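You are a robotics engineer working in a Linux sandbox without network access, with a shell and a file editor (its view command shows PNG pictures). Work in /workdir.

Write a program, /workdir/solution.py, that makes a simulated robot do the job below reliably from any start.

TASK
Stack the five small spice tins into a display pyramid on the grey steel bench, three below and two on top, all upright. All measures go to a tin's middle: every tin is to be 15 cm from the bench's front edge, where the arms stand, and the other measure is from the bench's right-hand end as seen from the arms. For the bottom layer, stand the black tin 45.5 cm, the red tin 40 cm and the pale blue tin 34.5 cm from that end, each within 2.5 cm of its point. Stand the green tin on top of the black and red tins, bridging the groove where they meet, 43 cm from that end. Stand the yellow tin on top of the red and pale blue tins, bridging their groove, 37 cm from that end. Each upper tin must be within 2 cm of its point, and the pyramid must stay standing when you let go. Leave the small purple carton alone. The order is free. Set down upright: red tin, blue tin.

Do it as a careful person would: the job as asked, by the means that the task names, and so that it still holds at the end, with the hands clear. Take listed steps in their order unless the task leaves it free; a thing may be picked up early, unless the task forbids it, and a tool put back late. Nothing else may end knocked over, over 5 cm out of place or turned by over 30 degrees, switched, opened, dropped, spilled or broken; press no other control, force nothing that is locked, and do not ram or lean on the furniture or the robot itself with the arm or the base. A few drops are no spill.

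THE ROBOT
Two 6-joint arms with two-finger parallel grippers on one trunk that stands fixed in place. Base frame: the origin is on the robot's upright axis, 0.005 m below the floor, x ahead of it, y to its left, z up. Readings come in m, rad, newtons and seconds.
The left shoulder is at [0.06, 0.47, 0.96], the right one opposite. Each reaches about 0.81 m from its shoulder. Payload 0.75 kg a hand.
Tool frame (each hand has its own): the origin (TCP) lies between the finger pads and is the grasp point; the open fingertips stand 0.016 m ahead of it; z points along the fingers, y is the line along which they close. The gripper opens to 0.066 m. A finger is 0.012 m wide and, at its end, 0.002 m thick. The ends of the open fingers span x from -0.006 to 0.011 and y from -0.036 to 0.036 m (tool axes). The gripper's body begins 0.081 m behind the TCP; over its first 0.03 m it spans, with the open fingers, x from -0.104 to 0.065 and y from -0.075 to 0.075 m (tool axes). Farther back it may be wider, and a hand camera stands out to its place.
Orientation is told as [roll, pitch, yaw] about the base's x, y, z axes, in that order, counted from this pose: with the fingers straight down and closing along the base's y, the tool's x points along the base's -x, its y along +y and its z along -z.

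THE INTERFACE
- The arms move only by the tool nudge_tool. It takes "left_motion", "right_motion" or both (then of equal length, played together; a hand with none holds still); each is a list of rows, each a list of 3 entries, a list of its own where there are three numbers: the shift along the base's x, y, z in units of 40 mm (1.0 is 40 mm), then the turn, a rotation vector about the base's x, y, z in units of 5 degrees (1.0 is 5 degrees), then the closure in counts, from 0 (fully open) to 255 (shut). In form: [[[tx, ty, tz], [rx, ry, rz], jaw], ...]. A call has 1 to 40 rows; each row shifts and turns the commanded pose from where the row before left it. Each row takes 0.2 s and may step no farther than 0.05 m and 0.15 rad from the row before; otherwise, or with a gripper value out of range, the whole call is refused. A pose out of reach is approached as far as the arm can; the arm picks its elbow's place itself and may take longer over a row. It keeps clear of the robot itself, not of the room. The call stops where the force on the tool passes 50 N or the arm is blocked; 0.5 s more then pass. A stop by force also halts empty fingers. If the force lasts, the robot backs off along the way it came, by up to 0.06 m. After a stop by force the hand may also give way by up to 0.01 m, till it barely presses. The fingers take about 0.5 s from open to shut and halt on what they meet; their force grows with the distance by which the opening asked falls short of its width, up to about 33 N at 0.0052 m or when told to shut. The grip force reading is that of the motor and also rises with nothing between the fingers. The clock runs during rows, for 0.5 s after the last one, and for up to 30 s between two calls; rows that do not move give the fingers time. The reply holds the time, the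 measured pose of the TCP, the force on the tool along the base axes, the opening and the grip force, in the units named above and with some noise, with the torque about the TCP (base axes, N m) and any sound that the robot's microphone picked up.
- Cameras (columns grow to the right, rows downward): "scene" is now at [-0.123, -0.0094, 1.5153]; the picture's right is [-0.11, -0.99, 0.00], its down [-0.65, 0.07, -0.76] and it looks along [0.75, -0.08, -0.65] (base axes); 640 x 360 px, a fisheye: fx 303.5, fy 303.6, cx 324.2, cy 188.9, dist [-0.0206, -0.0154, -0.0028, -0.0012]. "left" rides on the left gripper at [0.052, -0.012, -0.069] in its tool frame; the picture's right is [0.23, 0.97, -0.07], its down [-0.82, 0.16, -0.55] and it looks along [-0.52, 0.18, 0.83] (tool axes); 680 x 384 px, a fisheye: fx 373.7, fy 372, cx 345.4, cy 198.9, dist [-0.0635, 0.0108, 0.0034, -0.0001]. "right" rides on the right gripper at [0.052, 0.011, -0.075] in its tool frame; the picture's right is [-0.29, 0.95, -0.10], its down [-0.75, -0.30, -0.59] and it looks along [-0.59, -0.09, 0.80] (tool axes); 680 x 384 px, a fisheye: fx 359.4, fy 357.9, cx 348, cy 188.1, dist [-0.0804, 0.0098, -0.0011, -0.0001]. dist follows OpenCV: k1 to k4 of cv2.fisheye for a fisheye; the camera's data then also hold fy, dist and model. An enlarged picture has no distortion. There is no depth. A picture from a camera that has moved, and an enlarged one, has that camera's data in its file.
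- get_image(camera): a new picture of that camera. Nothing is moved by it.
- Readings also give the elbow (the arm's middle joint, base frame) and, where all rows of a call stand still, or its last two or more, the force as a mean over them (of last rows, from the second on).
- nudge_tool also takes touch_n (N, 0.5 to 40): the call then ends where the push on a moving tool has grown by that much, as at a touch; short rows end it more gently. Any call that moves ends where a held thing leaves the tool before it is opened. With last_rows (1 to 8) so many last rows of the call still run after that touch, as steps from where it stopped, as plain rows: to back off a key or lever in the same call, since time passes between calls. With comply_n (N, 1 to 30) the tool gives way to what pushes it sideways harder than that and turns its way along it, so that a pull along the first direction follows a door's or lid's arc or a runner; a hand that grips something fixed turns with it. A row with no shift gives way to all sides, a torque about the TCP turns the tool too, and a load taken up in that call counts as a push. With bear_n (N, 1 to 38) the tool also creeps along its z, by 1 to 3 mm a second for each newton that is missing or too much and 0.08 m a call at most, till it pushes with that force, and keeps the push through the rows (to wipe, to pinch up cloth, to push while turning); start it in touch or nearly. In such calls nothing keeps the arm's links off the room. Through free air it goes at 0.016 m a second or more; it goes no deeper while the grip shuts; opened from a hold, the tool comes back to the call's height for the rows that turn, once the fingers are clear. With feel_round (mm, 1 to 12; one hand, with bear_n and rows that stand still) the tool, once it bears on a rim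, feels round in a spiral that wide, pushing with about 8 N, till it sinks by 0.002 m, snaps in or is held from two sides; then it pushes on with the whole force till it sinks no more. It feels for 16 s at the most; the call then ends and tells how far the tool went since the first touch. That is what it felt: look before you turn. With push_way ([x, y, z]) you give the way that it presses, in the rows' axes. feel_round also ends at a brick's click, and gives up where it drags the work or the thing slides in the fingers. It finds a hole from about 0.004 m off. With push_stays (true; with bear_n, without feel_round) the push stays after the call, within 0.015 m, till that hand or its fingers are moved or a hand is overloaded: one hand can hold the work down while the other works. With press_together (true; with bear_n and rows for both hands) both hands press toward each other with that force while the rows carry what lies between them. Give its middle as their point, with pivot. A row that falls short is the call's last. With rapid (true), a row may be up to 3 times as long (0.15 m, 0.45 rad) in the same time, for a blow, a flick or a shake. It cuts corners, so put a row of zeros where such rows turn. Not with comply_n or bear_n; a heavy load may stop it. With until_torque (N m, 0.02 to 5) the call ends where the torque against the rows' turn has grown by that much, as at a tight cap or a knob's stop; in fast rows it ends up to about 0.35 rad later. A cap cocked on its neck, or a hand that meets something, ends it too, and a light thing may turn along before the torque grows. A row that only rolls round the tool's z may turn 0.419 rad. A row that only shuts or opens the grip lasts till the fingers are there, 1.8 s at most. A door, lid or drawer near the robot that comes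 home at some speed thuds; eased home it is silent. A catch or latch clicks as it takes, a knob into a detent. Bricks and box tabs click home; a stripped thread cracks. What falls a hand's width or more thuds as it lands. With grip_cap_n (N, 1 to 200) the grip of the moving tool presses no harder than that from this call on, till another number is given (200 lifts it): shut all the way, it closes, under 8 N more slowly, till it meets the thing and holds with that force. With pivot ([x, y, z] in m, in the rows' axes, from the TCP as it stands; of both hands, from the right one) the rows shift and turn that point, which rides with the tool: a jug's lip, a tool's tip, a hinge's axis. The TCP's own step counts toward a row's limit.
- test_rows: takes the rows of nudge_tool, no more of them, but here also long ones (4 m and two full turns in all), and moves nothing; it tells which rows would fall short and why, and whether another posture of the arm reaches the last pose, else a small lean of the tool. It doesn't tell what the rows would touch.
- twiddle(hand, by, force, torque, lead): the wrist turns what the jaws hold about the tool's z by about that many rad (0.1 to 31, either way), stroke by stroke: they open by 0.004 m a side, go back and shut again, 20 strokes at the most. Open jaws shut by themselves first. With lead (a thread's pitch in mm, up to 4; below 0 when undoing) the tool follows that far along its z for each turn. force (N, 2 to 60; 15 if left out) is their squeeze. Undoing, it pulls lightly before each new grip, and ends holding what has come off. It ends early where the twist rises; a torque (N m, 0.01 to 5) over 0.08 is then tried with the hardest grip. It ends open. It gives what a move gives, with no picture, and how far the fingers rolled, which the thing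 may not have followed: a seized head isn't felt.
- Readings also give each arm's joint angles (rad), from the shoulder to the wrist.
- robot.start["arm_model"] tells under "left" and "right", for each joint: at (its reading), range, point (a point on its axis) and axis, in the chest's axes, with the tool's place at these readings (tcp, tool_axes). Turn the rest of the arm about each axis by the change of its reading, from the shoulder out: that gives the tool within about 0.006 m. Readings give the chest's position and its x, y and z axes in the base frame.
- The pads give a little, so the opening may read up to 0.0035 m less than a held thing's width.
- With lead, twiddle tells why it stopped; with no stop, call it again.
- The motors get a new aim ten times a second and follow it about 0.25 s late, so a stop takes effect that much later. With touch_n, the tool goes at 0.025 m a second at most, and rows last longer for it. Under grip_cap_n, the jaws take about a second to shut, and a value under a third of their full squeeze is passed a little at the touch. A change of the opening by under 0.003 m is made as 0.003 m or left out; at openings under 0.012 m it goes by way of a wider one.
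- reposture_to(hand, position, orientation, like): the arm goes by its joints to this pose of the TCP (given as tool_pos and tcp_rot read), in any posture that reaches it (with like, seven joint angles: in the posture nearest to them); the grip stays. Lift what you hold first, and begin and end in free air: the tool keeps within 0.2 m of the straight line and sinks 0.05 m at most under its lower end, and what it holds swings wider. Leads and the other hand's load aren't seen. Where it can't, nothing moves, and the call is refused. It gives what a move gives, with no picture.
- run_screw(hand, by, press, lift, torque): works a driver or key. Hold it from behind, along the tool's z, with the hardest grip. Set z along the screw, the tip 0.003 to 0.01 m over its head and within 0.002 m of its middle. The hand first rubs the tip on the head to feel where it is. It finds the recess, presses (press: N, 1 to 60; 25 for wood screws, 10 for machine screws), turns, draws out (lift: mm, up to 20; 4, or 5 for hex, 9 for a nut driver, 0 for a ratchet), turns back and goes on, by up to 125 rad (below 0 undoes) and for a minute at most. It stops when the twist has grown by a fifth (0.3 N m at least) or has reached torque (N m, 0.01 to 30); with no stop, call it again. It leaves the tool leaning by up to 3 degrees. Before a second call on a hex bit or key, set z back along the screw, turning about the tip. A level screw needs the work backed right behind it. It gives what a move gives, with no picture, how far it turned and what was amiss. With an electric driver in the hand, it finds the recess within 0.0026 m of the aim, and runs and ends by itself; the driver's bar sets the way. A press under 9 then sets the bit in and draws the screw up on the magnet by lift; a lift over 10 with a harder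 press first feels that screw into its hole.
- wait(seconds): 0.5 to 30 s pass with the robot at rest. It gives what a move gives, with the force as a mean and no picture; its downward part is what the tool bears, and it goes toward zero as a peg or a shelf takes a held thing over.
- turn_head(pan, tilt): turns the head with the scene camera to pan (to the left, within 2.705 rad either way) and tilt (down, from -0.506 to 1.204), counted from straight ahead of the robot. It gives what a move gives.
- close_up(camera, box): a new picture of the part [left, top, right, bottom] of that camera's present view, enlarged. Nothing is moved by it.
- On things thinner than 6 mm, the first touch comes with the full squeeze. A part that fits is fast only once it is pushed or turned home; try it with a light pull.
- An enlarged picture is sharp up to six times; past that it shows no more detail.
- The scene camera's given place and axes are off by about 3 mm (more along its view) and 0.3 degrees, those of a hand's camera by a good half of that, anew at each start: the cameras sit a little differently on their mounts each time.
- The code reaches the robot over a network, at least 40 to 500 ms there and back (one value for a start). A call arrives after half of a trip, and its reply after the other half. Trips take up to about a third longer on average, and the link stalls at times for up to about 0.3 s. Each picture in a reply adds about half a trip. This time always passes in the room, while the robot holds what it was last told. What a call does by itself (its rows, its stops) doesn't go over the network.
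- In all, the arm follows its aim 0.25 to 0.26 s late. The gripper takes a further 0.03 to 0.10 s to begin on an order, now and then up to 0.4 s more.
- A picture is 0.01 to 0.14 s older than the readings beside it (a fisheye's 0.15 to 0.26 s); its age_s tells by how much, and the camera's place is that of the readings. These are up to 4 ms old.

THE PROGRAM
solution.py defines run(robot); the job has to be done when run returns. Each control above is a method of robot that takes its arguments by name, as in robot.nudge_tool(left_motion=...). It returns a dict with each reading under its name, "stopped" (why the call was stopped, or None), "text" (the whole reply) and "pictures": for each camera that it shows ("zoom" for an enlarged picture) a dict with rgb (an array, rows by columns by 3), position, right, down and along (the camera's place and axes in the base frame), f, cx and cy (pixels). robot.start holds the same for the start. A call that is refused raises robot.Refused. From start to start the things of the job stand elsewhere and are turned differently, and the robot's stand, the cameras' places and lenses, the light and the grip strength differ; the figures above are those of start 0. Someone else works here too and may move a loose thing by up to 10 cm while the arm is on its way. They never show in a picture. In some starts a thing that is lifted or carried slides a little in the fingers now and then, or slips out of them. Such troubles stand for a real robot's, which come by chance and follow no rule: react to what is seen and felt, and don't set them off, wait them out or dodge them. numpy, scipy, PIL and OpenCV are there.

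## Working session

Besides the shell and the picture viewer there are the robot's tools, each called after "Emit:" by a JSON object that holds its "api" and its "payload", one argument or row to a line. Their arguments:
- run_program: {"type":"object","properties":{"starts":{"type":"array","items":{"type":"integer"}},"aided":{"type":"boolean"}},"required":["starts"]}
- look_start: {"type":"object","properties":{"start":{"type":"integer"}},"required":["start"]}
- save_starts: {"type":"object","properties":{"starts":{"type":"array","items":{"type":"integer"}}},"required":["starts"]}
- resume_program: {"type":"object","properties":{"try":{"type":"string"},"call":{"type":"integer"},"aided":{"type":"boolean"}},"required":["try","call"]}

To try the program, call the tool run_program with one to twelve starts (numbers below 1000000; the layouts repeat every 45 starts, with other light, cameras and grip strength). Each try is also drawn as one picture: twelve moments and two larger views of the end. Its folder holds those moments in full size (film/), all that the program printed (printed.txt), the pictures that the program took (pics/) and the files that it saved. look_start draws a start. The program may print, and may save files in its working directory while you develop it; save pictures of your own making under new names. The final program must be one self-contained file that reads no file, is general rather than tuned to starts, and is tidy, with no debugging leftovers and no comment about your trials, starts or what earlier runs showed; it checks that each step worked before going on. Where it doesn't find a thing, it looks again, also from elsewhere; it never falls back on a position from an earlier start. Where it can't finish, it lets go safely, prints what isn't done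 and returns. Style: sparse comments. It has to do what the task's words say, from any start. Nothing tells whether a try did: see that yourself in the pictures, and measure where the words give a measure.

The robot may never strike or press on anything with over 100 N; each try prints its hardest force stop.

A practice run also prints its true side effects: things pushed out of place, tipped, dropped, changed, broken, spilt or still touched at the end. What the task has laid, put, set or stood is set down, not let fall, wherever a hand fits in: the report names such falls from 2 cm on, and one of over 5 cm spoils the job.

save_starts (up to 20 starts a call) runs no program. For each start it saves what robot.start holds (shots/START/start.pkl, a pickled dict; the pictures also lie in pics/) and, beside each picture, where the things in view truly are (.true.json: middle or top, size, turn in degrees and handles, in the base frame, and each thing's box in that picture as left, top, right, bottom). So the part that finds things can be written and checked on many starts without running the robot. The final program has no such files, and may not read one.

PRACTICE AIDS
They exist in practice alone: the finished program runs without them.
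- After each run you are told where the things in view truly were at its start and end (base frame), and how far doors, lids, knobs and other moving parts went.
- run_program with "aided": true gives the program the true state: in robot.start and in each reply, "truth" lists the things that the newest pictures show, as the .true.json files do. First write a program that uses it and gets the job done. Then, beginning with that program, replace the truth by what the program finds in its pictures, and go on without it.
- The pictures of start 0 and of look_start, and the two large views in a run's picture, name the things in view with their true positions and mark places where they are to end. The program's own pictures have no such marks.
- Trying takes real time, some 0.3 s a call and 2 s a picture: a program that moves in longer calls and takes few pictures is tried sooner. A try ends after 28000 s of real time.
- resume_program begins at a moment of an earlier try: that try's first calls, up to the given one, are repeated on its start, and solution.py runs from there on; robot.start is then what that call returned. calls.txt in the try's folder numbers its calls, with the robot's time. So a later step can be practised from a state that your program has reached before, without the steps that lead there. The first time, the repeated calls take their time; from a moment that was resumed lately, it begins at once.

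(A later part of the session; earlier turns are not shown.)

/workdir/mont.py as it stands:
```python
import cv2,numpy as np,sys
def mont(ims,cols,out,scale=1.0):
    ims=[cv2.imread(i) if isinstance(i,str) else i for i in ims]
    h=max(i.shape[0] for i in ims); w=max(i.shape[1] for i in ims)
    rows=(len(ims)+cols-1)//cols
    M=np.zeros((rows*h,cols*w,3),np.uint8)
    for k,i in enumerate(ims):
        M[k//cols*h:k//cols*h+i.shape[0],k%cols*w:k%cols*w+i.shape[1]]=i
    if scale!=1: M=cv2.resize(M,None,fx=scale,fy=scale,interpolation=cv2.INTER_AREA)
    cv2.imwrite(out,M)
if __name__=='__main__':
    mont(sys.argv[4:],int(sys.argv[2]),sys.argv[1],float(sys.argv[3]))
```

Emit:
{"api": "run_program", "payload": {
  "starts": [0,1,2,3,4,5,6,7,8,9,10,11],
  "aided": true
}}

```text
start 0: the program ran to its end; ended at 112 s after 63 calls; force stops 0; side effects: none; picture: runs/006_start0/film.png
truly, at the start (base frame, m): pepper tin middle [0.527, 0.108, 0.934], turned -83.0 degrees; packing bench corner top [0.657, -0.383, 0.905], turned -83.0 degrees; chilli powder tin middle [0.533, 0.026, 0.934], turned -13.0 degrees; aniseed tin middle [0.573, -0.269, 0.934], turned -83.0 degrees; bay leaf tin middle [0.616, 0.097, 0.934], turned 5.0 degrees; pine nut tin middle [0.568, 0.226, 0.934], turned -66.0 degrees; orange half middle [0.666, 0.709, 0.933], turned 126.0 degrees; orange half middle [0.678, 0.627, 0.933], turned 134.0 degrees; orange half middle [0.654, 0.792, 0.933], turned 124.0 degrees; yeast carton middle [0.504, 0.364, 0.935], turned -65.0 degrees; citrus tray middle [0.708, 0.717, 0.922], turned -82.0 degrees; walnut middle [0.705, 0.514, 0.928], turned 21.0 degrees; paper cup middle [0.67, 0.909, 0.961], turned -83.0 degrees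; lemon half middle [0.75, 0.721, 0.929], turned 124.0 degrees; orange half middle [0.739, 0.804, 0.933], turned 131.0 degrees; lemon half middle [0.762, 0.639, 0.929], turned 129.0 degrees
truly, at the end (base frame, m): pepper tin middle [0.527, 0.108, 0.934], turned -83.0 degrees; packing bench corner top [0.657, -0.383, 0.905], turned -83.0 degrees; chilli powder tin middle [0.533, 0.026, 0.934], turned -13.0 degrees; aniseed tin middle [0.573, -0.269, 0.934], turned -83.0 degrees; bay leaf tin middle [0.616, 0.097, 0.934], turned 5.0 degrees; pine nut tin middle [0.568, 0.226, 0.934], turned -66.0 degrees; yeast carton middle [0.504, 0.364, 0.935], turned -65.0 degrees; walnut middle [0.705, 0.514, 0.928], turned 21.0 degrees; walnut middle [0.711, 0.464, 0.927], turned -173.0 degrees; orange half middle [0.678, 0.627, 0.933], turned 134.0 degrees; walnut middle [0.717, 0.415, 0.929], turned -74.0 degrees; walnut middle [0.723, 0.365, 0.927], turned -176.0 degrees

start 1: the program ran to its end; ended at 97 s after 63 calls; force stops 0; side effects: none; picture: runs/006_start1/film.png
truly, at the start (base frame, m): pepper tin middle [0.444, 0.14, 0.92], turned -170.0 degrees; packing bench corner top [0.554, -0.24, 0.891], turned -87.0 degrees; chilli powder tin middle [0.429, 0.038, 0.92], turned 10.0 degrees; aniseed tin middle [0.462, -0.165, 0.92], turned 103.0 degrees; bay leaf tin middle [0.567, 0.156, 0.92], turned 79.0 degrees; pine nut tin middle [0.494, 0.282, 0.92], turned -87.0 degrees; yeast carton middle [0.472, 0.42, 0.92], turned -69.0 degrees
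truly, at the end (base frame, m): pepper tin middle [0.444, 0.14, 0.92], turned -170.0 degrees; packing bench corner top [0.554, -0.24, 0.891], turned -87.0 degrees; chilli powder tin middle [0.429, 0.038, 0.92], turned 10.0 degrees; aniseed tin middle [0.462, -0.165, 0.92], turned 103.0 degrees; bay leaf tin middle [0.567, 0.156, 0.92], turned 79.0 degrees; pine nut tin middle [0.494, 0.282, 0.92], turned -87.0 degrees; yeast carton middle [0.472, 0.42, 0.92], turned -69.0 degrees; pea pod middle [0.656, 0.379, 0.906], turned -84.0 degrees; walnut middle [0.668, 0.502, 0.913], turned -180.0 degrees; walnut middle [0.665, 0.552, 0.915], turned -77.0 degrees; pea pod middle [0.682, 0.381, 0.906], turned -94.0 degrees; walnut middle [0.663, 0.602, 0.913], turned -176.0 degrees; pea pod middle [0.662, 0.275, 0.906], turned -90.0 degrees; walnut middle [0.712, 0.505, 0.915], turned -80.0 degrees; walnut middle [0.66, 0.652, 0.914], turned 17.0 degrees; pea pod middle [0.708, 0.383, 0.906], turned -90.0 degrees

start 2: the program ran to its end; ended at 94 s after 63 calls; force stops 0; side effects: none; picture: runs/006_start2/film.png
truly, at the start (base frame, m): pepper tin middle [0.464, -0.012, 0.93], turned 106.0 degrees; packing bench corner top [0.53, -0.308, 0.899], turned -94.0 degrees; chilli powder tin middle [0.441, -0.14, 0.93], turned -94.0 degrees; aniseed tin middle [0.433, -0.452, 0.93], turned -165.0 degrees; bay leaf tin middle [0.59, -0.025, 0.93], turned 168.0 degrees; pine nut tin middle [0.516, 0.072, 0.93], turned -90.0 degrees; orange half middle [0.754, 0.675, 0.928], turned 122.0 degrees; orange half middle [0.759, 0.758, 0.928], turned 114.0 degrees; walnut middle [0.769, 0.57, 0.922], turned 7.0 degrees; walnut middle [0.763, 0.52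, 0.922], turned 173.0 degrees; walnut middle [0.757, 0.471, 0.923], turned -88.0 degrees
truly, at the end (base frame, m): pepper tin middle [0.464, -0.012, 0.93], turned 106.0 degrees; packing bench corner top [0.53, -0.308, 0.899], turned -94.0 degrees; chilli powder tin middle [0.441, -0.14, 0.93], turned -94.0 degrees; aniseed tin middle [0.433, -0.452, 0.93], turned -165.0 degrees; bay leaf tin middle [0.59, -0.025, 0.93], turned 168.0 degrees; pine nut tin middle [0.516, 0.072, 0.93], turned -90.0 degrees; yeast carton middle [0.526, 0.206, 0.928], turned -68.0 degrees; plum middle [0.706, -0.475, 0.931], turned -56.0 degrees; plum middle [0.706, -0.401, 0.933], turned -54.0 degrees; plum middle [0.707, -0.328, 0.934], turned -58.0 degrees; pea pod middle [0.706, 0.294, 0.915], turned -91.0 degrees

start 3: the program ran to its end; ended at 105 s after 63 calls; force stops 0; side effects: none; picture: runs/006_start3/film.png
truly, at the start (base frame, m): pepper tin middle [0.468, 0.143, 0.921], turned 16.0 degrees; packing bench corner top [0.568, -0.301, 0.891], turned -88.0 degrees; chilli powder tin middle [0.459, 0.026, 0.921], turned -88.0 degrees; aniseed tin middle [0.488, -0.258, 0.921], turned 102.0 degrees; bay leaf tin middle [0.607, 0.144, 0.921], turned -68.0 degrees; pine nut tin middle [0.524, 0.227, 0.921], turned -88.0 degrees; yeast carton middle [0.503, 0.365, 0.922], turned -84.0 degrees
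truly, at the end (base frame, m): pepper tin middle [0.468, 0.143, 0.921], turned 16.0 degrees; chilli powder tin middle [0.459, 0.026, 0.921], turned -88.0 degrees; aniseed tin middle [0.488, -0.258, 0.921], turned 102.0 degrees; bay leaf tin middle [0.588, 0.061, 0.921], turned -68.0 degrees; pine nut tin middle [0.524, 0.227, 0.921], turned -88.0 degrees; yeast carton middle [0.503, 0.365, 0.922], turned -84.0 degrees; walnut middle [0.704, 0.487, 0.915], turned -79.0 degrees; walnut middle [0.705, 0.437, 0.913], turned 179.0 degrees; walnut middle [0.703, 0.537, 0.913], turned -178.0 degrees; pea pod middle [0.689, 0.315, 0.906], turned -86.0 degrees; walnut middle [0.701, 0.587, 0.914], turned 15.0 degrees

start 4: the program ran to its end; ended at 117 s after 63 calls; force stops 0; side effects: none; picture: runs/006_start4/film.png
truly, at the start (base frame, m): pepper tin middle [0.509, 0.175, 0.93], turned -178.0 degrees; packing bench corner top [0.568, -0.242, 0.901], turned -93.0 degrees; chilli powder tin middle [0.478, 0.062, 0.93], turned 87.0 degrees; aniseed tin middle [0.502, -0.282, 0.93], turned 16.0 degrees; bay leaf tin middle [0.632, 0.151, 0.93], turned -87.0 degrees; pine nut tin middle [0.572, 0.252, 0.93], turned -99.0 degrees; yeast carton middle [0.555, 0.391, 0.932], turned -142.0 degrees
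truly, at the end (base frame, m): pepper tin middle [0.509, 0.175, 0.93], turned -178.0 degrees; packing bench corner top [0.568, -0.242, 0.901], turned -93.0 degrees; chilli powder tin middle [0.478, 0.062, 0.93], turned 87.0 degrees; aniseed tin middle [0.502, -0.282, 0.93], turned 16.0 degrees; bay leaf tin middle [0.632, 0.151, 0.93], turned -87.0 degrees; pine nut tin middle [0.572, 0.252, 0.93], turned -99.0 degrees; yeast carton middle [0.555, 0.391, 0.932], turned -142.0 degrees; plum middle [0.746, -0.416, 0.933], turned -58.0 degrees

start 5: the program ran to its end; ended at 122 s after 63 calls; force stops 0; side effects: none; picture: runs/006_start5/film.png
truly, at the start (base frame, m): pepper tin middle [0.418, 0.094, 0.93], turned 90.0 degrees; packing bench corner top [0.565, -0.3, 0.901], turned -83.0 degrees; chilli powder tin middle [0.429, 0.01, 0.93], turned -83.0 degrees; aniseed tin middle [0.493, -0.346, 0.93], turned 174.0 degrees; bay leaf tin middle [0.506, 0.112, 0.93], turned -169.0 degrees; pine nut tin middle [0.463, 0.217, 0.93], turned 17.0 degrees; yeast carton middle [0.43, 0.365, 0.932], turned -124.0 degrees; pea pod middle [0.643, 0.22, 0.916], turned -86.0 degrees
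truly, at the end (base frame, m): pepper tin middle [0.418, 0.094, 0.93], turned 90.0 degrees; packing bench corner top [0.565, -0.3, 0.901], turned -83.0 degrees; chilli powder tin middle [0.429, 0.01, 0.93], turned -83.0 degrees; aniseed tin middle [0.493, -0.346, 0.93], turned 174.0 degrees; bay leaf tin middle [0.506, 0.112, 0.93], turned -169.0 degrees; pine nut tin middle [0.463, 0.217, 0.93], turned 17.0 degrees; yeast carton middle [0.43, 0.365, 0.932], turned -124.0 degrees; walnut middle [0.63, 0.496, 0.925], turned -74.0 degrees; walnut middle [0.636, 0.447, 0.923], turned -176.0 degrees; walnut middle [0.625, 0.546, 0.924], turned -173.0 degrees; walnut middle [0.619, 0.596, 0.924], turned 21.0 degrees; pea pod middle [0.63, 0.324, 0.917], turned -81.0 degrees; walnut middle [0.674, 0.501, 0.924], turned -169.0 degrees; walnut middle [0.679, 0.452, 0.925], turned -76.0 degrees; walnut middle [0.668, 0.551, 0.924], turned 21.0 degrees; pea pod middle [0.656, 0.327, 0.916], turned -90.0 degrees

start 6: the program ran to its end; ended at 91 s after 63 calls; force stops 0; side effects: none; picture: runs/006_start6/film.png
truly, at the start (base frame, m): pepper tin middle [0.563, 0.109, 0.936], turned 18.0 degrees; chilli powder tin middle [0.531, -0.012, 0.936], turned -87.0 degrees; aniseed tin middle [0.574, -0.34, 0.936], turned 109.0 degrees; bay leaf tin middle [0.652, 0.088, 0.936], turned 12.0 degrees; pine nut tin middle [0.589, 0.192, 0.936], turned -87.0 degrees; orange half middle [0.753, 0.683, 0.934], turned 133.0 degrees; orange half middle [0.742, 0.766, 0.934], turned 125.0 degrees; yeast carton middle [0.564, 0.333, 0.936], turned -45.0 degrees; orange half middle [0.731, 0.848, 0.934], turned 123.0 degrees; walnut middle [0.756, 0.548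, 0.929], turned 17.0 degrees
truly, at the end (base frame, m): pepper tin middle [0.563, 0.109, 0.936], turned 18.0 degrees; packing bench corner top [0.65, -0.343, 0.906], turned -87.0 degrees; chilli powder tin middle [0.531, -0.012, 0.936], turned -87.0 degrees; aniseed tin middle [0.574, -0.34, 0.936], turned 109.0 degrees; bay leaf tin middle [0.652, 0.088, 0.936], turned 12.0 degrees; pine nut tin middle [0.514, 0.176, 0.936], turned -85.0 degrees; yeast carton middle [0.564, 0.333, 0.936], turned -45.0 degrees

start 7: the program ran to its end; ended at 123 s after 63 calls; force stops 0; side effects: none; picture: runs/006_start7/film.png
truly, at the start (base frame, m): pepper tin middle [0.453, 0.095, 0.937], turned 162.0 degrees; packing bench corner top [0.557, -0.255, 0.907], turned -89.0 degrees; chilli powder tin middle [0.42, -0.028, 0.937], turned -89.0 degrees; aniseed tin middle [0.471, -0.296, 0.937], turned 102.0 degrees; bay leaf tin middle [0.548, 0.065, 0.937], turned 94.0 degrees; pine nut tin middle [0.486, 0.174, 0.937], turned -89.0 degrees; yeast carton middle [0.473, 0.318, 0.937], turned -40.0 degrees
truly, at the end (base frame, m): pepper tin middle [0.453, 0.095, 0.937], turned 162.0 degrees; packing bench corner top [0.557, -0.255, 0.907], turned -89.0 degrees; chilli powder tin middle [0.42, -0.028, 0.937], turned -89.0 degrees; aniseed tin middle [0.471, -0.296, 0.937], turned 102.0 degrees; bay leaf tin middle [0.548, 0.065, 0.937], turned 94.0 degrees; pine nut tin middle [0.486, 0.174, 0.937], turned -89.0 degrees; yeast carton middle [0.473, 0.318, 0.937], turned -40.0 degrees; pea pod middle [0.682, 0.36, 0.923], turned -86.0 degrees; walnut middle [0.699, 0.482, 0.93], turned 178.0 degrees; walnut middle [0.698, 0.532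, 0.931], turned -80.0 degrees; walnut middle [0.697, 0.582, 0.93], turned -179.0 degrees; pea pod middle [0.708, 0.361, 0.923], turned -96.0 degrees; plum middle [0.732, -0.374, 0.939], turned -55.0 degrees; walnut middle [0.696, 0.632, 0.93], turned 15.0 degrees; pea pod middle [0.684, 0.255, 0.923], turned -92.0 degrees; walnut middle [0.742, 0.483, 0.931], turned -82.0 degrees

start 8: the program ran to its end; ended at 104 s after 63 calls; force stops 0; side effects: none; picture: runs/006_start8/film.png
truly, at the start (base frame, m): pepper tin middle [0.45, 0.106, 0.935], turned -96.0 degrees; packing bench corner top [0.476, -0.307, 0.904], turned -96.0 degrees; chilli powder tin middle [0.452, -0.028, 0.935], turned -173.0 degrees; aniseed tin middle [0.417, -0.307, 0.935], turned -11.0 degrees; bay leaf tin middle [0.556, 0.07, 0.935], turned -101.0 degrees; pine nut tin middle [0.507, 0.258, 0.935], turned 179.0 degrees; ink pad middle [0.663, -0.156, 0.913], turned -6.0 degrees; yeast carton middle [0.502, 0.358, 0.935], turned -144.0 degrees; plum middle [0.668, -0.316, 0.939], turned -65.0 degrees
truly, at the end (base frame, m): pepper tin middle [0.45, 0.106, 0.935], turned -96.0 degrees; packing bench corner top [0.476, -0.307, 0.904], turned -96.0 degrees; chilli powder tin middle [0.452, -0.028, 0.935], turned -173.0 degrees; aniseed tin middle [0.446, -0.216, 0.935], turned -11.0 degrees; bay leaf tin middle [0.556, 0.07, 0.935], turned -101.0 degrees; pine nut tin middle [0.507, 0.258, 0.935], turned 179.0 degrees; yeast carton middle [0.502, 0.358, 0.935], turned -144.0 degrees; plum middle [0.65, -0.462, 0.937], turned -63.0 degrees; plum middle [0.659, -0.389, 0.938], turned -61.0 degrees; plum middle [0.668, -0.316, 0.939], turned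 -65.0 degrees; ripe plum tray middle [0.691, -0.394, 0.922], turned -97.0 degrees; plum middle [0.715, -0.47, 0.939], turned -52.0 degrees; walnut middle [0.709, 0.406, 0.927], turned 171.0 degrees; walnut middle [0.714, 0.456, 0.929], turned -87.0 degrees; pea pod middle [0.677, 0.287, 0.92], turned -93.0 degrees; plum middle [0.723, -0.397, 0.939], turned -66.0 degrees

start 9: the program ran to its end; ended at 96 s after 63 calls; force stops 0; side effects: none; picture: runs/006_start9/film.png
truly, at the start (base frame, m): pepper tin middle [0.472, 0.086, 0.937], turned -92.0 degrees; chilli powder tin middle [0.479, 0.002, 0.937], turned -107.0 degrees; aniseed tin middle [0.455, -0.311, 0.937], turned 1.0 degrees; bay leaf tin middle [0.567, 0.101, 0.937], turned 77.0 degrees; pine nut tin middle [0.524, 0.217, 0.937], turned 174.0 degrees; yeast carton middle [0.491, 0.352, 0.938], turned -148.0 degrees
truly, at the end (base frame, m): pepper tin middle [0.472, 0.086, 0.937], turned -92.0 degrees; packing bench corner top [0.526, -0.329, 0.907], turned -92.0 degrees; chilli powder tin middle [0.486, -0.078, 0.937], turned -107.0 degrees; aniseed tin middle [0.455, -0.311, 0.937], turned 1.0 degrees; bay leaf tin middle [0.567, 0.101, 0.937], turned 77.0 degrees; pine nut tin middle [0.524, 0.217, 0.937], turned 174.0 degrees; yeast carton middle [0.491, 0.352, 0.938], turned -148.0 degrees; plum middle [0.694, -0.459, 0.939], turned -58.0 degrees; plum middle [0.697, -0.385, 0.94], turned -56.0 degrees; walnut middle [0.713, 0.448, 0.931], turned -83.0 degrees; plum middle [0.7, -0.312, 0.942], turned -60.0 degrees; walnut middle [0.711, 0.398, 0.929], turned 175.0 degrees; walnut middle [0.714, 0.498, 0.93], turned 178.0 degrees; walnut middle [0.717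, 0.548, 0.93], turned 12.0 degrees; pea pod middle [0.686, 0.277, 0.923], turned -89.0 degrees; ripe plum tray middle [0.729, -0.387, 0.925], turned -92.0 degrees

start 10: the program ran to its end; ended at 101 s after 63 calls; force stops 0; side effects: none; picture: runs/006_start10/film.png
truly, at the start (base frame, m): pepper tin middle [0.466, 0.021, 0.923], turned -88.0 degrees; packing bench corner top [0.545, -0.251, 0.893], turned -88.0 degrees; chilli powder tin middle [0.454, -0.074, 0.923], turned -180.0 degrees; aniseed tin middle [0.462, -0.275, 0.923], turned -100.0 degrees; bay leaf tin middle [0.575, 0.045, 0.923], turned -88.0 degrees; pine nut tin middle [0.504, 0.09, 0.923], turned 83.0 degrees; walnut middle [0.672, 0.637, 0.916], turned 16.0 degrees; orange half middle [0.672, 0.748, 0.922], turned 128.0 degrees; walnut middle [0.674, 0.587, 0.916], turned -178.0 degrees; walnut middle [0.675, 0.538, 0.918], turned -79.0 degrees; orange half middle [0.669, 0.832, 0.922], turned 120.0 degrees; walnut middle [0.715, 0.639, 0.916], turned 16.0 degrees; walnut middle [0.717, 0.589, 0.916], turned 16.0 degrees; walnut middle [0.677, 0.488, 0.916], turned 179.0 degrees; walnut tray middle [0.718, 0.565, 0.908], turned -88.0 degrees; walnut middle [0.719, 0.539, 0.916], turned -174.0 degrees
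truly, at the end (base frame, m): pepper tin middle [0.466, 0.021, 0.923], turned -88.0 degrees; packing bench corner top [0.545, -0.251, 0.893], turned -88.0 degrees; chilli powder tin middle [0.431, -0.12, 0.923], turned -178.0 degrees; aniseed tin middle [0.462, -0.275, 0.923], turned -100.0 degrees; bay leaf tin middle [0.575, 0.045, 0.923], turned -88.0 degrees; pine nut tin middle [0.504, 0.09, 0.923], turned 83.0 degrees; yeast carton middle [0.477, 0.269, 0.922], turned -80.0 degrees; pea pod middle [0.65, 0.343, 0.909], turned -79.0 degrees; walnut middle [0.677, 0.488, 0.916], turned 179.0 degrees; walnut middle [0.675, 0.538, 0.918], turned -79.0 degrees; pea pod middle [0.675, 0.347, 0.909], turned -88.0 degrees; walnut middle [0.674, 0.587, 0.916], turned -178.0 degrees; pea pod middle [0.701, 0.351, 0.909], turned -84.0 degrees; walnut middle [0.72, 0.489, 0.918], turned -81.0 degrees; walnut middle [0.672, 0.637, 0.916], turned 16.0 degrees; plum middle [0.722, -0.368, 0.925], turned -54.0 degrees

start 11: the program ran to its end; ended at 118 s after 63 calls; force stops 0; side effects: none; picture: runs/006_start11/film.png
truly, at the start (base frame, m): pepper tin middle [0.558, 0.062, 0.929], turned -85.0 degrees; packing bench corner top [0.66, -0.313, 0.899], turned -85.0 degrees; chilli powder tin middle [0.581, -0.015, 0.929], turned 23.0 degrees; aniseed tin middle [0.59, -0.317, 0.929], turned -85.0 degrees; bay leaf tin middle [0.651, 0.081, 0.929], turned 19.0 degrees; pine nut tin middle [0.589, 0.175, 0.929], turned -85.0 degrees; orange half middle [0.737, 0.692, 0.927], turned 131.0 degrees; orange half middle [0.73, 0.775, 0.927], turned 123.0 degrees; walnut middle [0.743, 0.581, 0.922], turned 19.0 degrees; yeast carton middle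 [0.549, 0.327, 0.929], turned -93.0 degrees; orange half middle [0.723, 0.858, 0.927], turned 121.0 degrees; walnut middle [0.747, 0.531, 0.921], turned -175.0 degrees
truly, at the end (base frame, m): pepper tin middle [0.558, 0.062, 0.929], turned -85.0 degrees; packing bench corner top [0.66, -0.313, 0.899], turned -85.0 degrees; chilli powder tin middle [0.581, -0.015, 0.929], turned 23.0 degrees; aniseed tin middle [0.59, -0.317, 0.929], turned -85.0 degrees; bay leaf tin middle [0.651, 0.081, 0.929], turned 19.0 degrees; pine nut tin middle [0.589, 0.175, 0.929], turned -85.0 degrees; yeast carton middle [0.549, 0.327, 0.929], turned -93.0 degrees
```

```bash
cd /workdir; cp solution.py collect1.py; cat > dev.py <<'E'
import pickle,numpy as np,cv2,glob
from mont import mont
NAMES={'pepper tin':'black','chilli powder tin':'red','aniseed tin':'blue','bay leaf tin':'green','pine nut tin':'yellow'}
def proj(c,P):
    q=(np.asarray(P)-c['position'])@np.array([c['right'],c['down'],c['along']]).T
    if 'dist' not in c: return np.stack([c['cx']+c['f']*q[...,0]/q[...,2],c['cy']+c['f']*q[...,1]/q[...,2]],-1)
    rho=np.hypot(q[...,0],q[...,1]); th=np.arctan2(rho,q[...,2]); k=c['dist']
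    d=th*(1+k[0]*th**2+k[1]*th**4+k[2]*th**6+k[3]*th**8)/rho
    return np.stack([c['cx']+c['f']*d*q[...,0],c['cy']+c['fy']*d*q[...,1]],-1)
def bgr(p): return np.ascontiguousarray(p['rgb'][:,:,::-1]).copy()
def poly(im,u,col=(0,255,255),closed=True):
    cv2.polylines(im,[np.round(np.clip(u,-3000,3000)*16).astype(np.int32)],closed,col,1,cv2.LINE_AA,4)
def draw_true(im,c,t):
    a=np.linspace(0,2*np.pi,40); r=t['size'][0]/2
    for z in t['foot_top_z']:
        poly(im,proj(c,np.c_[t['centre'][0]+r*np.cos(a),t['centre'][1]+r*np.sin(a),a*0+z]))
E
python3 -c "
from dev import *
ims=[];zs=[]
for s in range(12):
    L,T=pickle.load(open(f'runs/006_start{s}/log.pkl','rb'))
    e=L[[4,8,11,13,15][s%5]]
    im=bgr(e['pic'])
    for n in NAMES: draw_true(im,e['pic'],T[n])
    ims.append(im); zs.append(bgr(L[1+s%3]['pic']))
    print([round(e['pic']['f']) for e in L[:4]],end=' ')
mont(ims,3,'v/a.png',0.8); mont(zs,3,'v/b.png',0.7)
"; cat runs/006_start*/printed.txt | cut -c1-150
```

```text
[304, 972, 915, 797] [312, 978, 914, 795] [310, 974, 916, 794] [335, 978, 908, 794] [326, 971, 911, 792] [309, 977, 911, 794] [317, 978, 915, 792] [305, 976, 913, 794] [310, 977, 914, 794] [305, 983, 914, 793] [318, 978, 909, 794] [330, 977, 912, 796] 
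```

View /workdir/v/a.png

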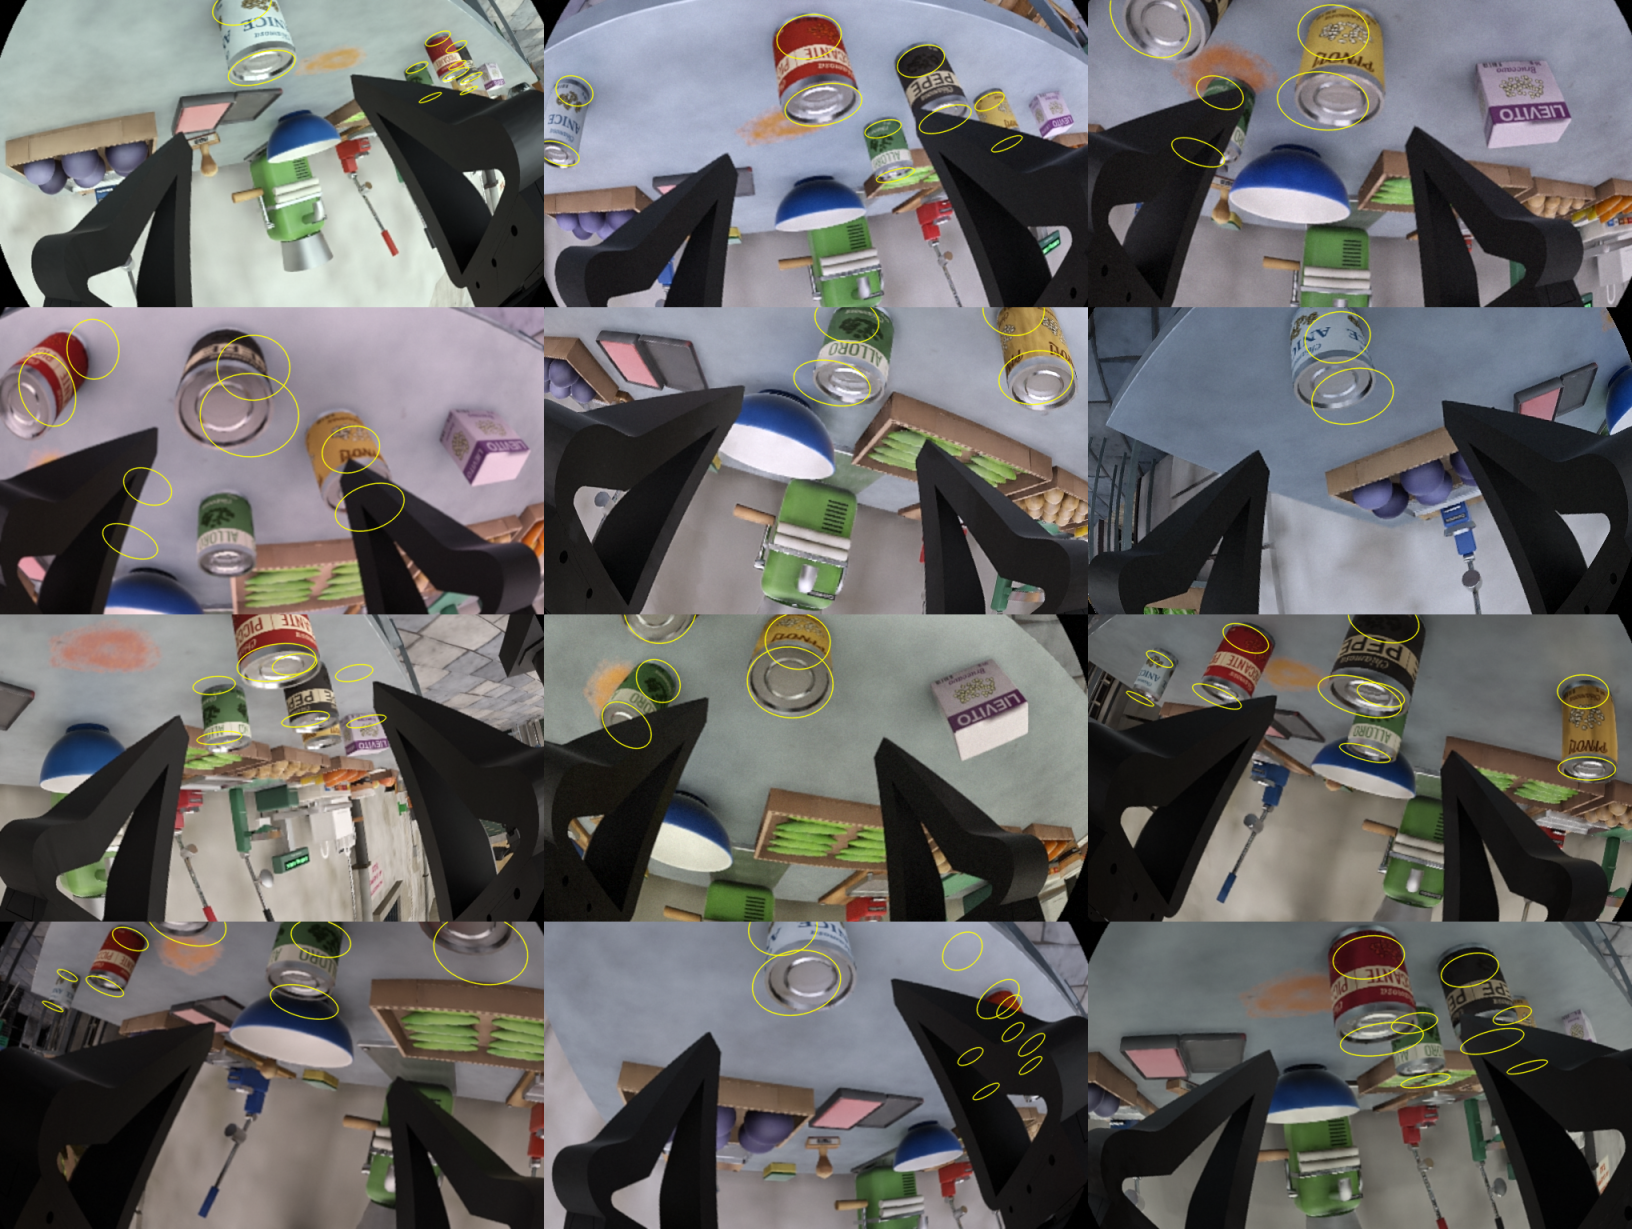

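View /workdir/v/b.png

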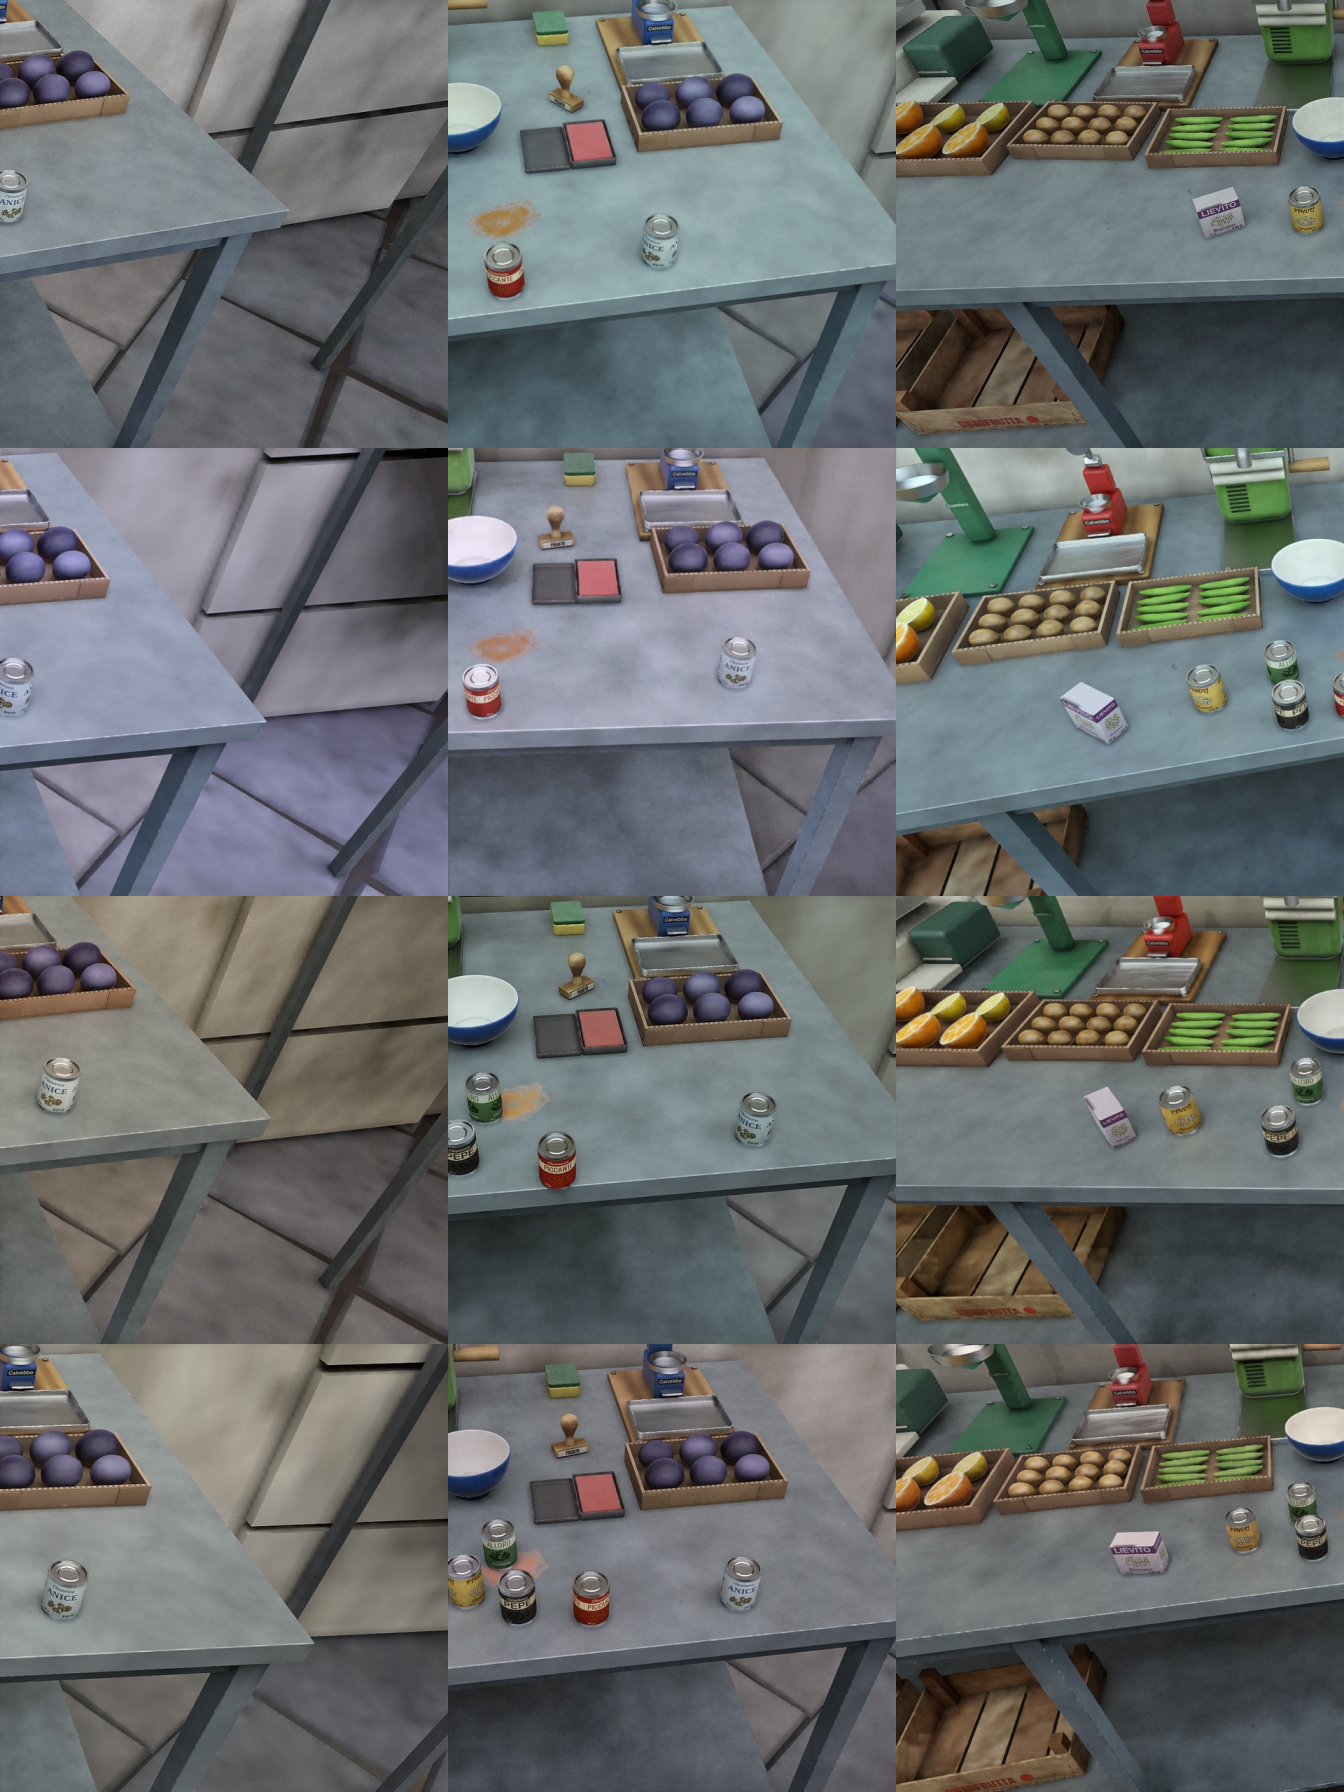

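```bash
cd /workdir; mkdir -p src; cat > src/a_vision.py <<'E'
"""Stack five spice tins into a 3 + 2 pyramid on the bench."""
from dataclasses import dataclass, replace

import cv2
import numpy as np
from scipy import ndimage
from scipy.optimize import linear_sum_assignment
from scipy.spatial.transform import Rotation

UP = np.array([0.0, 0.0, 1.0])


def unit(v):
    return v / (np.linalg.norm(v, axis=-1, keepdims=True) + 1e-12)


def turn(rotvec):
    return Rotation.from_rotvec(rotvec).as_matrix()


def turn_between(a, b):
    axis = np.cross(a, b)
    return unit(axis) * np.arctan2(np.linalg.norm(axis), a @ b)


def heading(angle):
    return np.stack([np.cos(angle), np.sin(angle), np.zeros_like(angle)], -1)


def sample(image, pixels):
    """Bilinear samples at pixel positions of any shape; zero outside the image."""
    flat = pixels.reshape(-1, 2).astype(np.float32)
    grid = np.pad(flat, ((0, -len(flat) % 256), (0, 0))).reshape(-1, 256, 2)
    values = cv2.remap(image, grid, None, cv2.INTER_LINEAR)
    return values.reshape(grid.size // 2, -1)[:len(flat)].reshape(pixels.shape[:-1] + image.shape[2:])


def edge_field(image, sigma, floor):
    """Edge direction as a doubled-angle vector whose length saturates at 1."""
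    smooth = cv2.GaussianBlur(image, (0, 0), sigma)
    gy, gx = np.gradient(smooth * sigma, axis=(0, 1))
    xx, xy, yy = (gx * gx).mean(-1), (gx * gy).mean(-1), (gy * gy).mean(-1)
    size = np.sqrt(xx + yy) + 1e-6
    return (np.dstack([xx - yy, 2 * xy]) / (size * (size + floor))[..., None]).astype(np.float32)


class View:
    """A picture with its camera."""

    def __init__(self, picture):
        self.position = np.array(picture["position"], float)
        self.axes = np.array([picture[k] for k in ("right", "down", "along")], float)
        self.focal = np.array([picture["f"], picture.get("fy", picture["f"])])
        self.middle = np.array([picture["cx"], picture["cy"]]) - 0.5
        self.dist = picture.get("dist")
        self.image = np.log(picture["rgb"].astype(np.float32) + 20)
        self.size = np.array(self.image.shape[1::-1])
        self.fields = {}

    def project(self, points):
        local = (points - self.position) @ self.axes.T
        if self.dist is None:
            return self.middle + self.focal * local[..., :2] / local[..., 2:]
        off = np.linalg.norm(local[..., :2], axis=-1, keepdims=True) + 1e-12
        angle = np.arctan2(off, local[..., 2:])
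        angle = angle * np.polyval([*self.dist[::-1], 1], angle * angle)
        return self.middle + self.focal * local[..., :2] * angle / off

    def inside(self, pixels, margin=2):
        return np.all((pixels > margin) & (pixels < self.size - 1 - margin), axis=-1)

    def edges(self, pixels, normals, sigma):
        """How well the picture has an edge across each normal, from -1 to 1."""
        if sigma not in self.fields:
            self.fields[sigma] = edge_field(self.image, sigma, 0.03)
        field = sample(self.fields[sigma], pixels)
        nx, ny = normals[..., 0], normals[..., 1]
        return field[..., 0] * (nx * nx - ny * ny) + field[..., 1] * 2 * nx * ny
E
cat > t_geom.py <<'E'
from dev import *
exec(open('src/a_vision.py').read())
L=pickle.load(open('runs/005_start0/log.pkl','rb'))
ps=[e['pictures']['right'] for e in L if 'right' in e['pictures']]
ims=[cv2.resize(bgr(ps[2])[10:210,250:430][::-1,::-1],None,fx=4,fy=4,interpolation=cv2.INTER_CUBIC)]
for s,k,b in [(3,13,(10,210,200,380)),(5,4,(0,200,220,400))]:
    L,T=pickle.load(open(f'runs/006_start{s}/log.pkl','rb'))
    ims.append(cv2.resize(bgr(L[k]['pic'])[b[0]:b[1],b[2]:b[3]][::-1,::-1],None,fx=4,fy=4,interpolation=cv2.INTER_CUBIC))
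mont(ims,3,'v/a.png',0.7)
L=pickle.load(open('runs/004_start0/log.pkl','rb'))
v=View(L[6]['pictures']['zoom'])
g=np.stack(np.meshgrid(np.arange(.57,.5,-.0002),np.arange(.06,-.01,-.0002),[.964],indexing='ij'),-1)[:,:,0]
im=np.exp(sample(v.image,v.project(g)))-20
F=edge_field(np.log(im+20),1.5,0.03)
best=[]
a=np.linspace(0,2*np.pi,90)
for r in np.arange(105,125,.5):
    C=np.stack(np.meshgrid(np.arange(130,220.),np.arange(130,220.)),-1).reshape(-1,1,2)
    f=sample(F,C+r*np.c_[np.cos(a),np.sin(a)])
    sc=(f[...,0]*np.cos(2*a)+f[...,1]*np.sin(2*a)).mean(1); best.append((sc.max(),r,C[sc.argmax(),0]))
sc,r,c=max(best,key=lambda b:b[0]); print(sc,r*.2,c)
top=np.array([.57-c[1]*.0002,.06-c[0]*.0002,.964]); r*=.0002
d=unit((v.position-top)*[1,1,0]); s=np.cross(UP,d)
np.set_printoptions(linewidth=200)
t=np.arange(-1.1,1.11,.025)
for n,w in (('side',s),('toward',d)): print(n,[(round(x,3),int(y)) for x,y in zip(t.tolist(),np.exp(sample(v.image,v.project(top+t[:,None]*r*w)).mean(1))-20)])
t=np.arange(-.002,.064,.001)
print([(round(x*1000),y) for x,y in zip(t.tolist(),(np.exp(sample(v.image,v.project(top+r*d-t[:,None]*UP)))-20).astype(int)[:,:2].tolist())])
E
python3 t_geom.py
```

```text
0.5141328779894894 22.5 [184. 217.]
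side [(-1.1, 124), (-1.075, 125), (-1.05, 126), (-1.025, 128), (-1.0, 136), (-0.975, 138), (-0.95, 137), (-0.925, 136), (-0.9, 122), (-0.875, 117), (-0.85, 133), (-0.825, 141), (-0.8, 139), (-0.775, 141), (-0.75, 138), (-0.725, 140), (-0.7, 137), (-0.675, 140), (-0.65, 144), (-0.625, 146), (-0.6, 143), (-0.575, 99), (-0.55, 105), (-0.525, 126), (-0.5, 129), (-0.475, 135), (-0.45, 138), (-0.425, 139), (-0.4, 141), (-0.375, 139), (-0.35, 143), (-0.325, 138), (-0.3, 140), (-0.275, 135), (-0.25, 137), (-0.225, 137), (-0.2, 139), (-0.175, 138), (-0.15, 138), (-0.125, 142), (-0.1, 139), (-0.075, 141), (-0.05, 140), (-0.025, 139), (-0.0, 140), (0.025, 140), (0.05, 141), (0.075, 138), (0.1, 139), (0.125, 139), (0.15, 139), (0.175, 139), (0.2, 138), (0.225, 136), (0.25, 137), (0.275, 135), (0.3, 133), (0.325, 131), (0.35, 127), (0.375, 126), (0.4, 126), (0.425, 128), (0.45, 127), (0.475, 128), (0.5, 127), (0.525, 115), (0.55, 72), (0.575, 92), (0.6, 128), (0.625, 128), (0.65, 126), (0.675, 129), (0.7, 129), (0.725, 127), (0.75, 128), (0.775, 128), (0.8, 127), (0.825, 131), (0.85, 114), (0.875, 97), (0.9, 102), (0.925, 114), (0.95, 123), (0.975, 124), (1.0, 126), (1.025, 127), (1.05, 131), (1.075, 130), (1.1, 129)]
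toward [(-1.1, 137), (-1.075, 139), (-1.05, 137), (-1.025, 137), (-1.0, 134), (-0.975, 128), (-0.95, 130), (-0.925, 154), (-0.9, 191), (-0.875, 205), (-0.85, 195), (-0.825, 197), (-0.8, 202), (-0.775, 202), (-0.75, 200), (-0.725, 204), (-0.7, 206), (-0.675, 203), (-0.65, 200), (-0.625, 200), (-0.6, 198), (-0.575, 193), (-0.55, 196), (-0.525, 192), (-0.5, 178), (-0.475, 186), (-0.45, 217), (-0.425, 240), (-0.4, 241), (-0.375, 231), (-0.35, 198), (-0.325, 158), (-0.3, 140), (-0.275, 139), (-0.25, 143), (-0.225, 142), (-0.2, 142), (-0.175, 143), (-0.15, 140), (-0.125, 140), (-0.1, 141), (-0.075, 141), (-0.05, 142), (-0.025, 142), (-0.0, 140), (0.025, 140), (0.05, 137), (0.075, 137), (0.1, 137), (0.125, 137), (0.15, 138), (0.175, 138), (0.2, 135), (0.225, 135), (0.25, 136), (0.275, 137), (0.3, 138), (0.325, 139), (0.35, 138), (0.375, 137), (0.4, 139), (0.425, 141), (0.45, 145), (0.475, 147), (0.5, 146), (0.525, 146), (0.55, 147), (0.575, 143), (0.6, 148), (0.625, 173), (0.65, 211), (0.675, 234), (0.7, 248), (0.725, 241), (0.75, 193), (0.775, 150), (0.8, 149), (0.825, 156), (0.85, 155), (0.875, 153), (0.9, 150), (0.925, 143), (0.95, 148), (0.975, 149), (1.0, 100), (1.025, 52), (1.05, 50), (1.075, 61), (1.1, 61)]
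[(-2, [154, 149]), (-1, [152, 146]), (0, [101, 99]), (1, [50, 49]), (2, [61, 60]), (3, [60, 60]), (4, [64, 58]), (5, [100, 52]), (6, [140, 44]), (7, [147, 43]), (8, [149, 43]), (9, [150, 45]), (10, [150, 45]), (11, [149, 45]), (12, [146, 41]), (13, [147, 43]), (14, [145, 56]), (15, [189, 155]), (16, [207, 198]), (17, [185, 168]), (18, [206, 194]), (19, [199, 195]), (20, [197, 193]), (21, [201, 194]), (22, [199, 193]), (23, [197, 192]), (24, [197, 187]), (25, [188, 171]), (26, [200, 189]), (27, [194, 167]), (28, [135, 54]), (29, [141, 42]), (30, [142, 43]), (31, [138, 41]), (32, [137, 40]), (33, [135, 40]), (34, [136, 40]), (35, [136, 40]), (36, [132, 38]), (37, [133, 38]), (38, [133, 41]), (39, [129, 37]), (40, [128, 38]), (41, [126, 36]), (42, [131, 39]), (43, [131, 38]), (44, [131, 41]), (45, [127, 39]), (46, [127, 38]), (47, [126, 36]), (48, [126, 38]), (49, [123, 42]), (50, [85, 29]), (51, [67, 27]), (52, [65, 26]), (53, [78, 27]), (54, [109, 56]), (55, [133, 124]), (56, [132, 144]), (57, [133, 146]), (58, [131, 144]), (59, [133, 142]), (60, [128, 131]), (61, [127, 130]), (62, [126, 128]), (63, [128, 132])]
```

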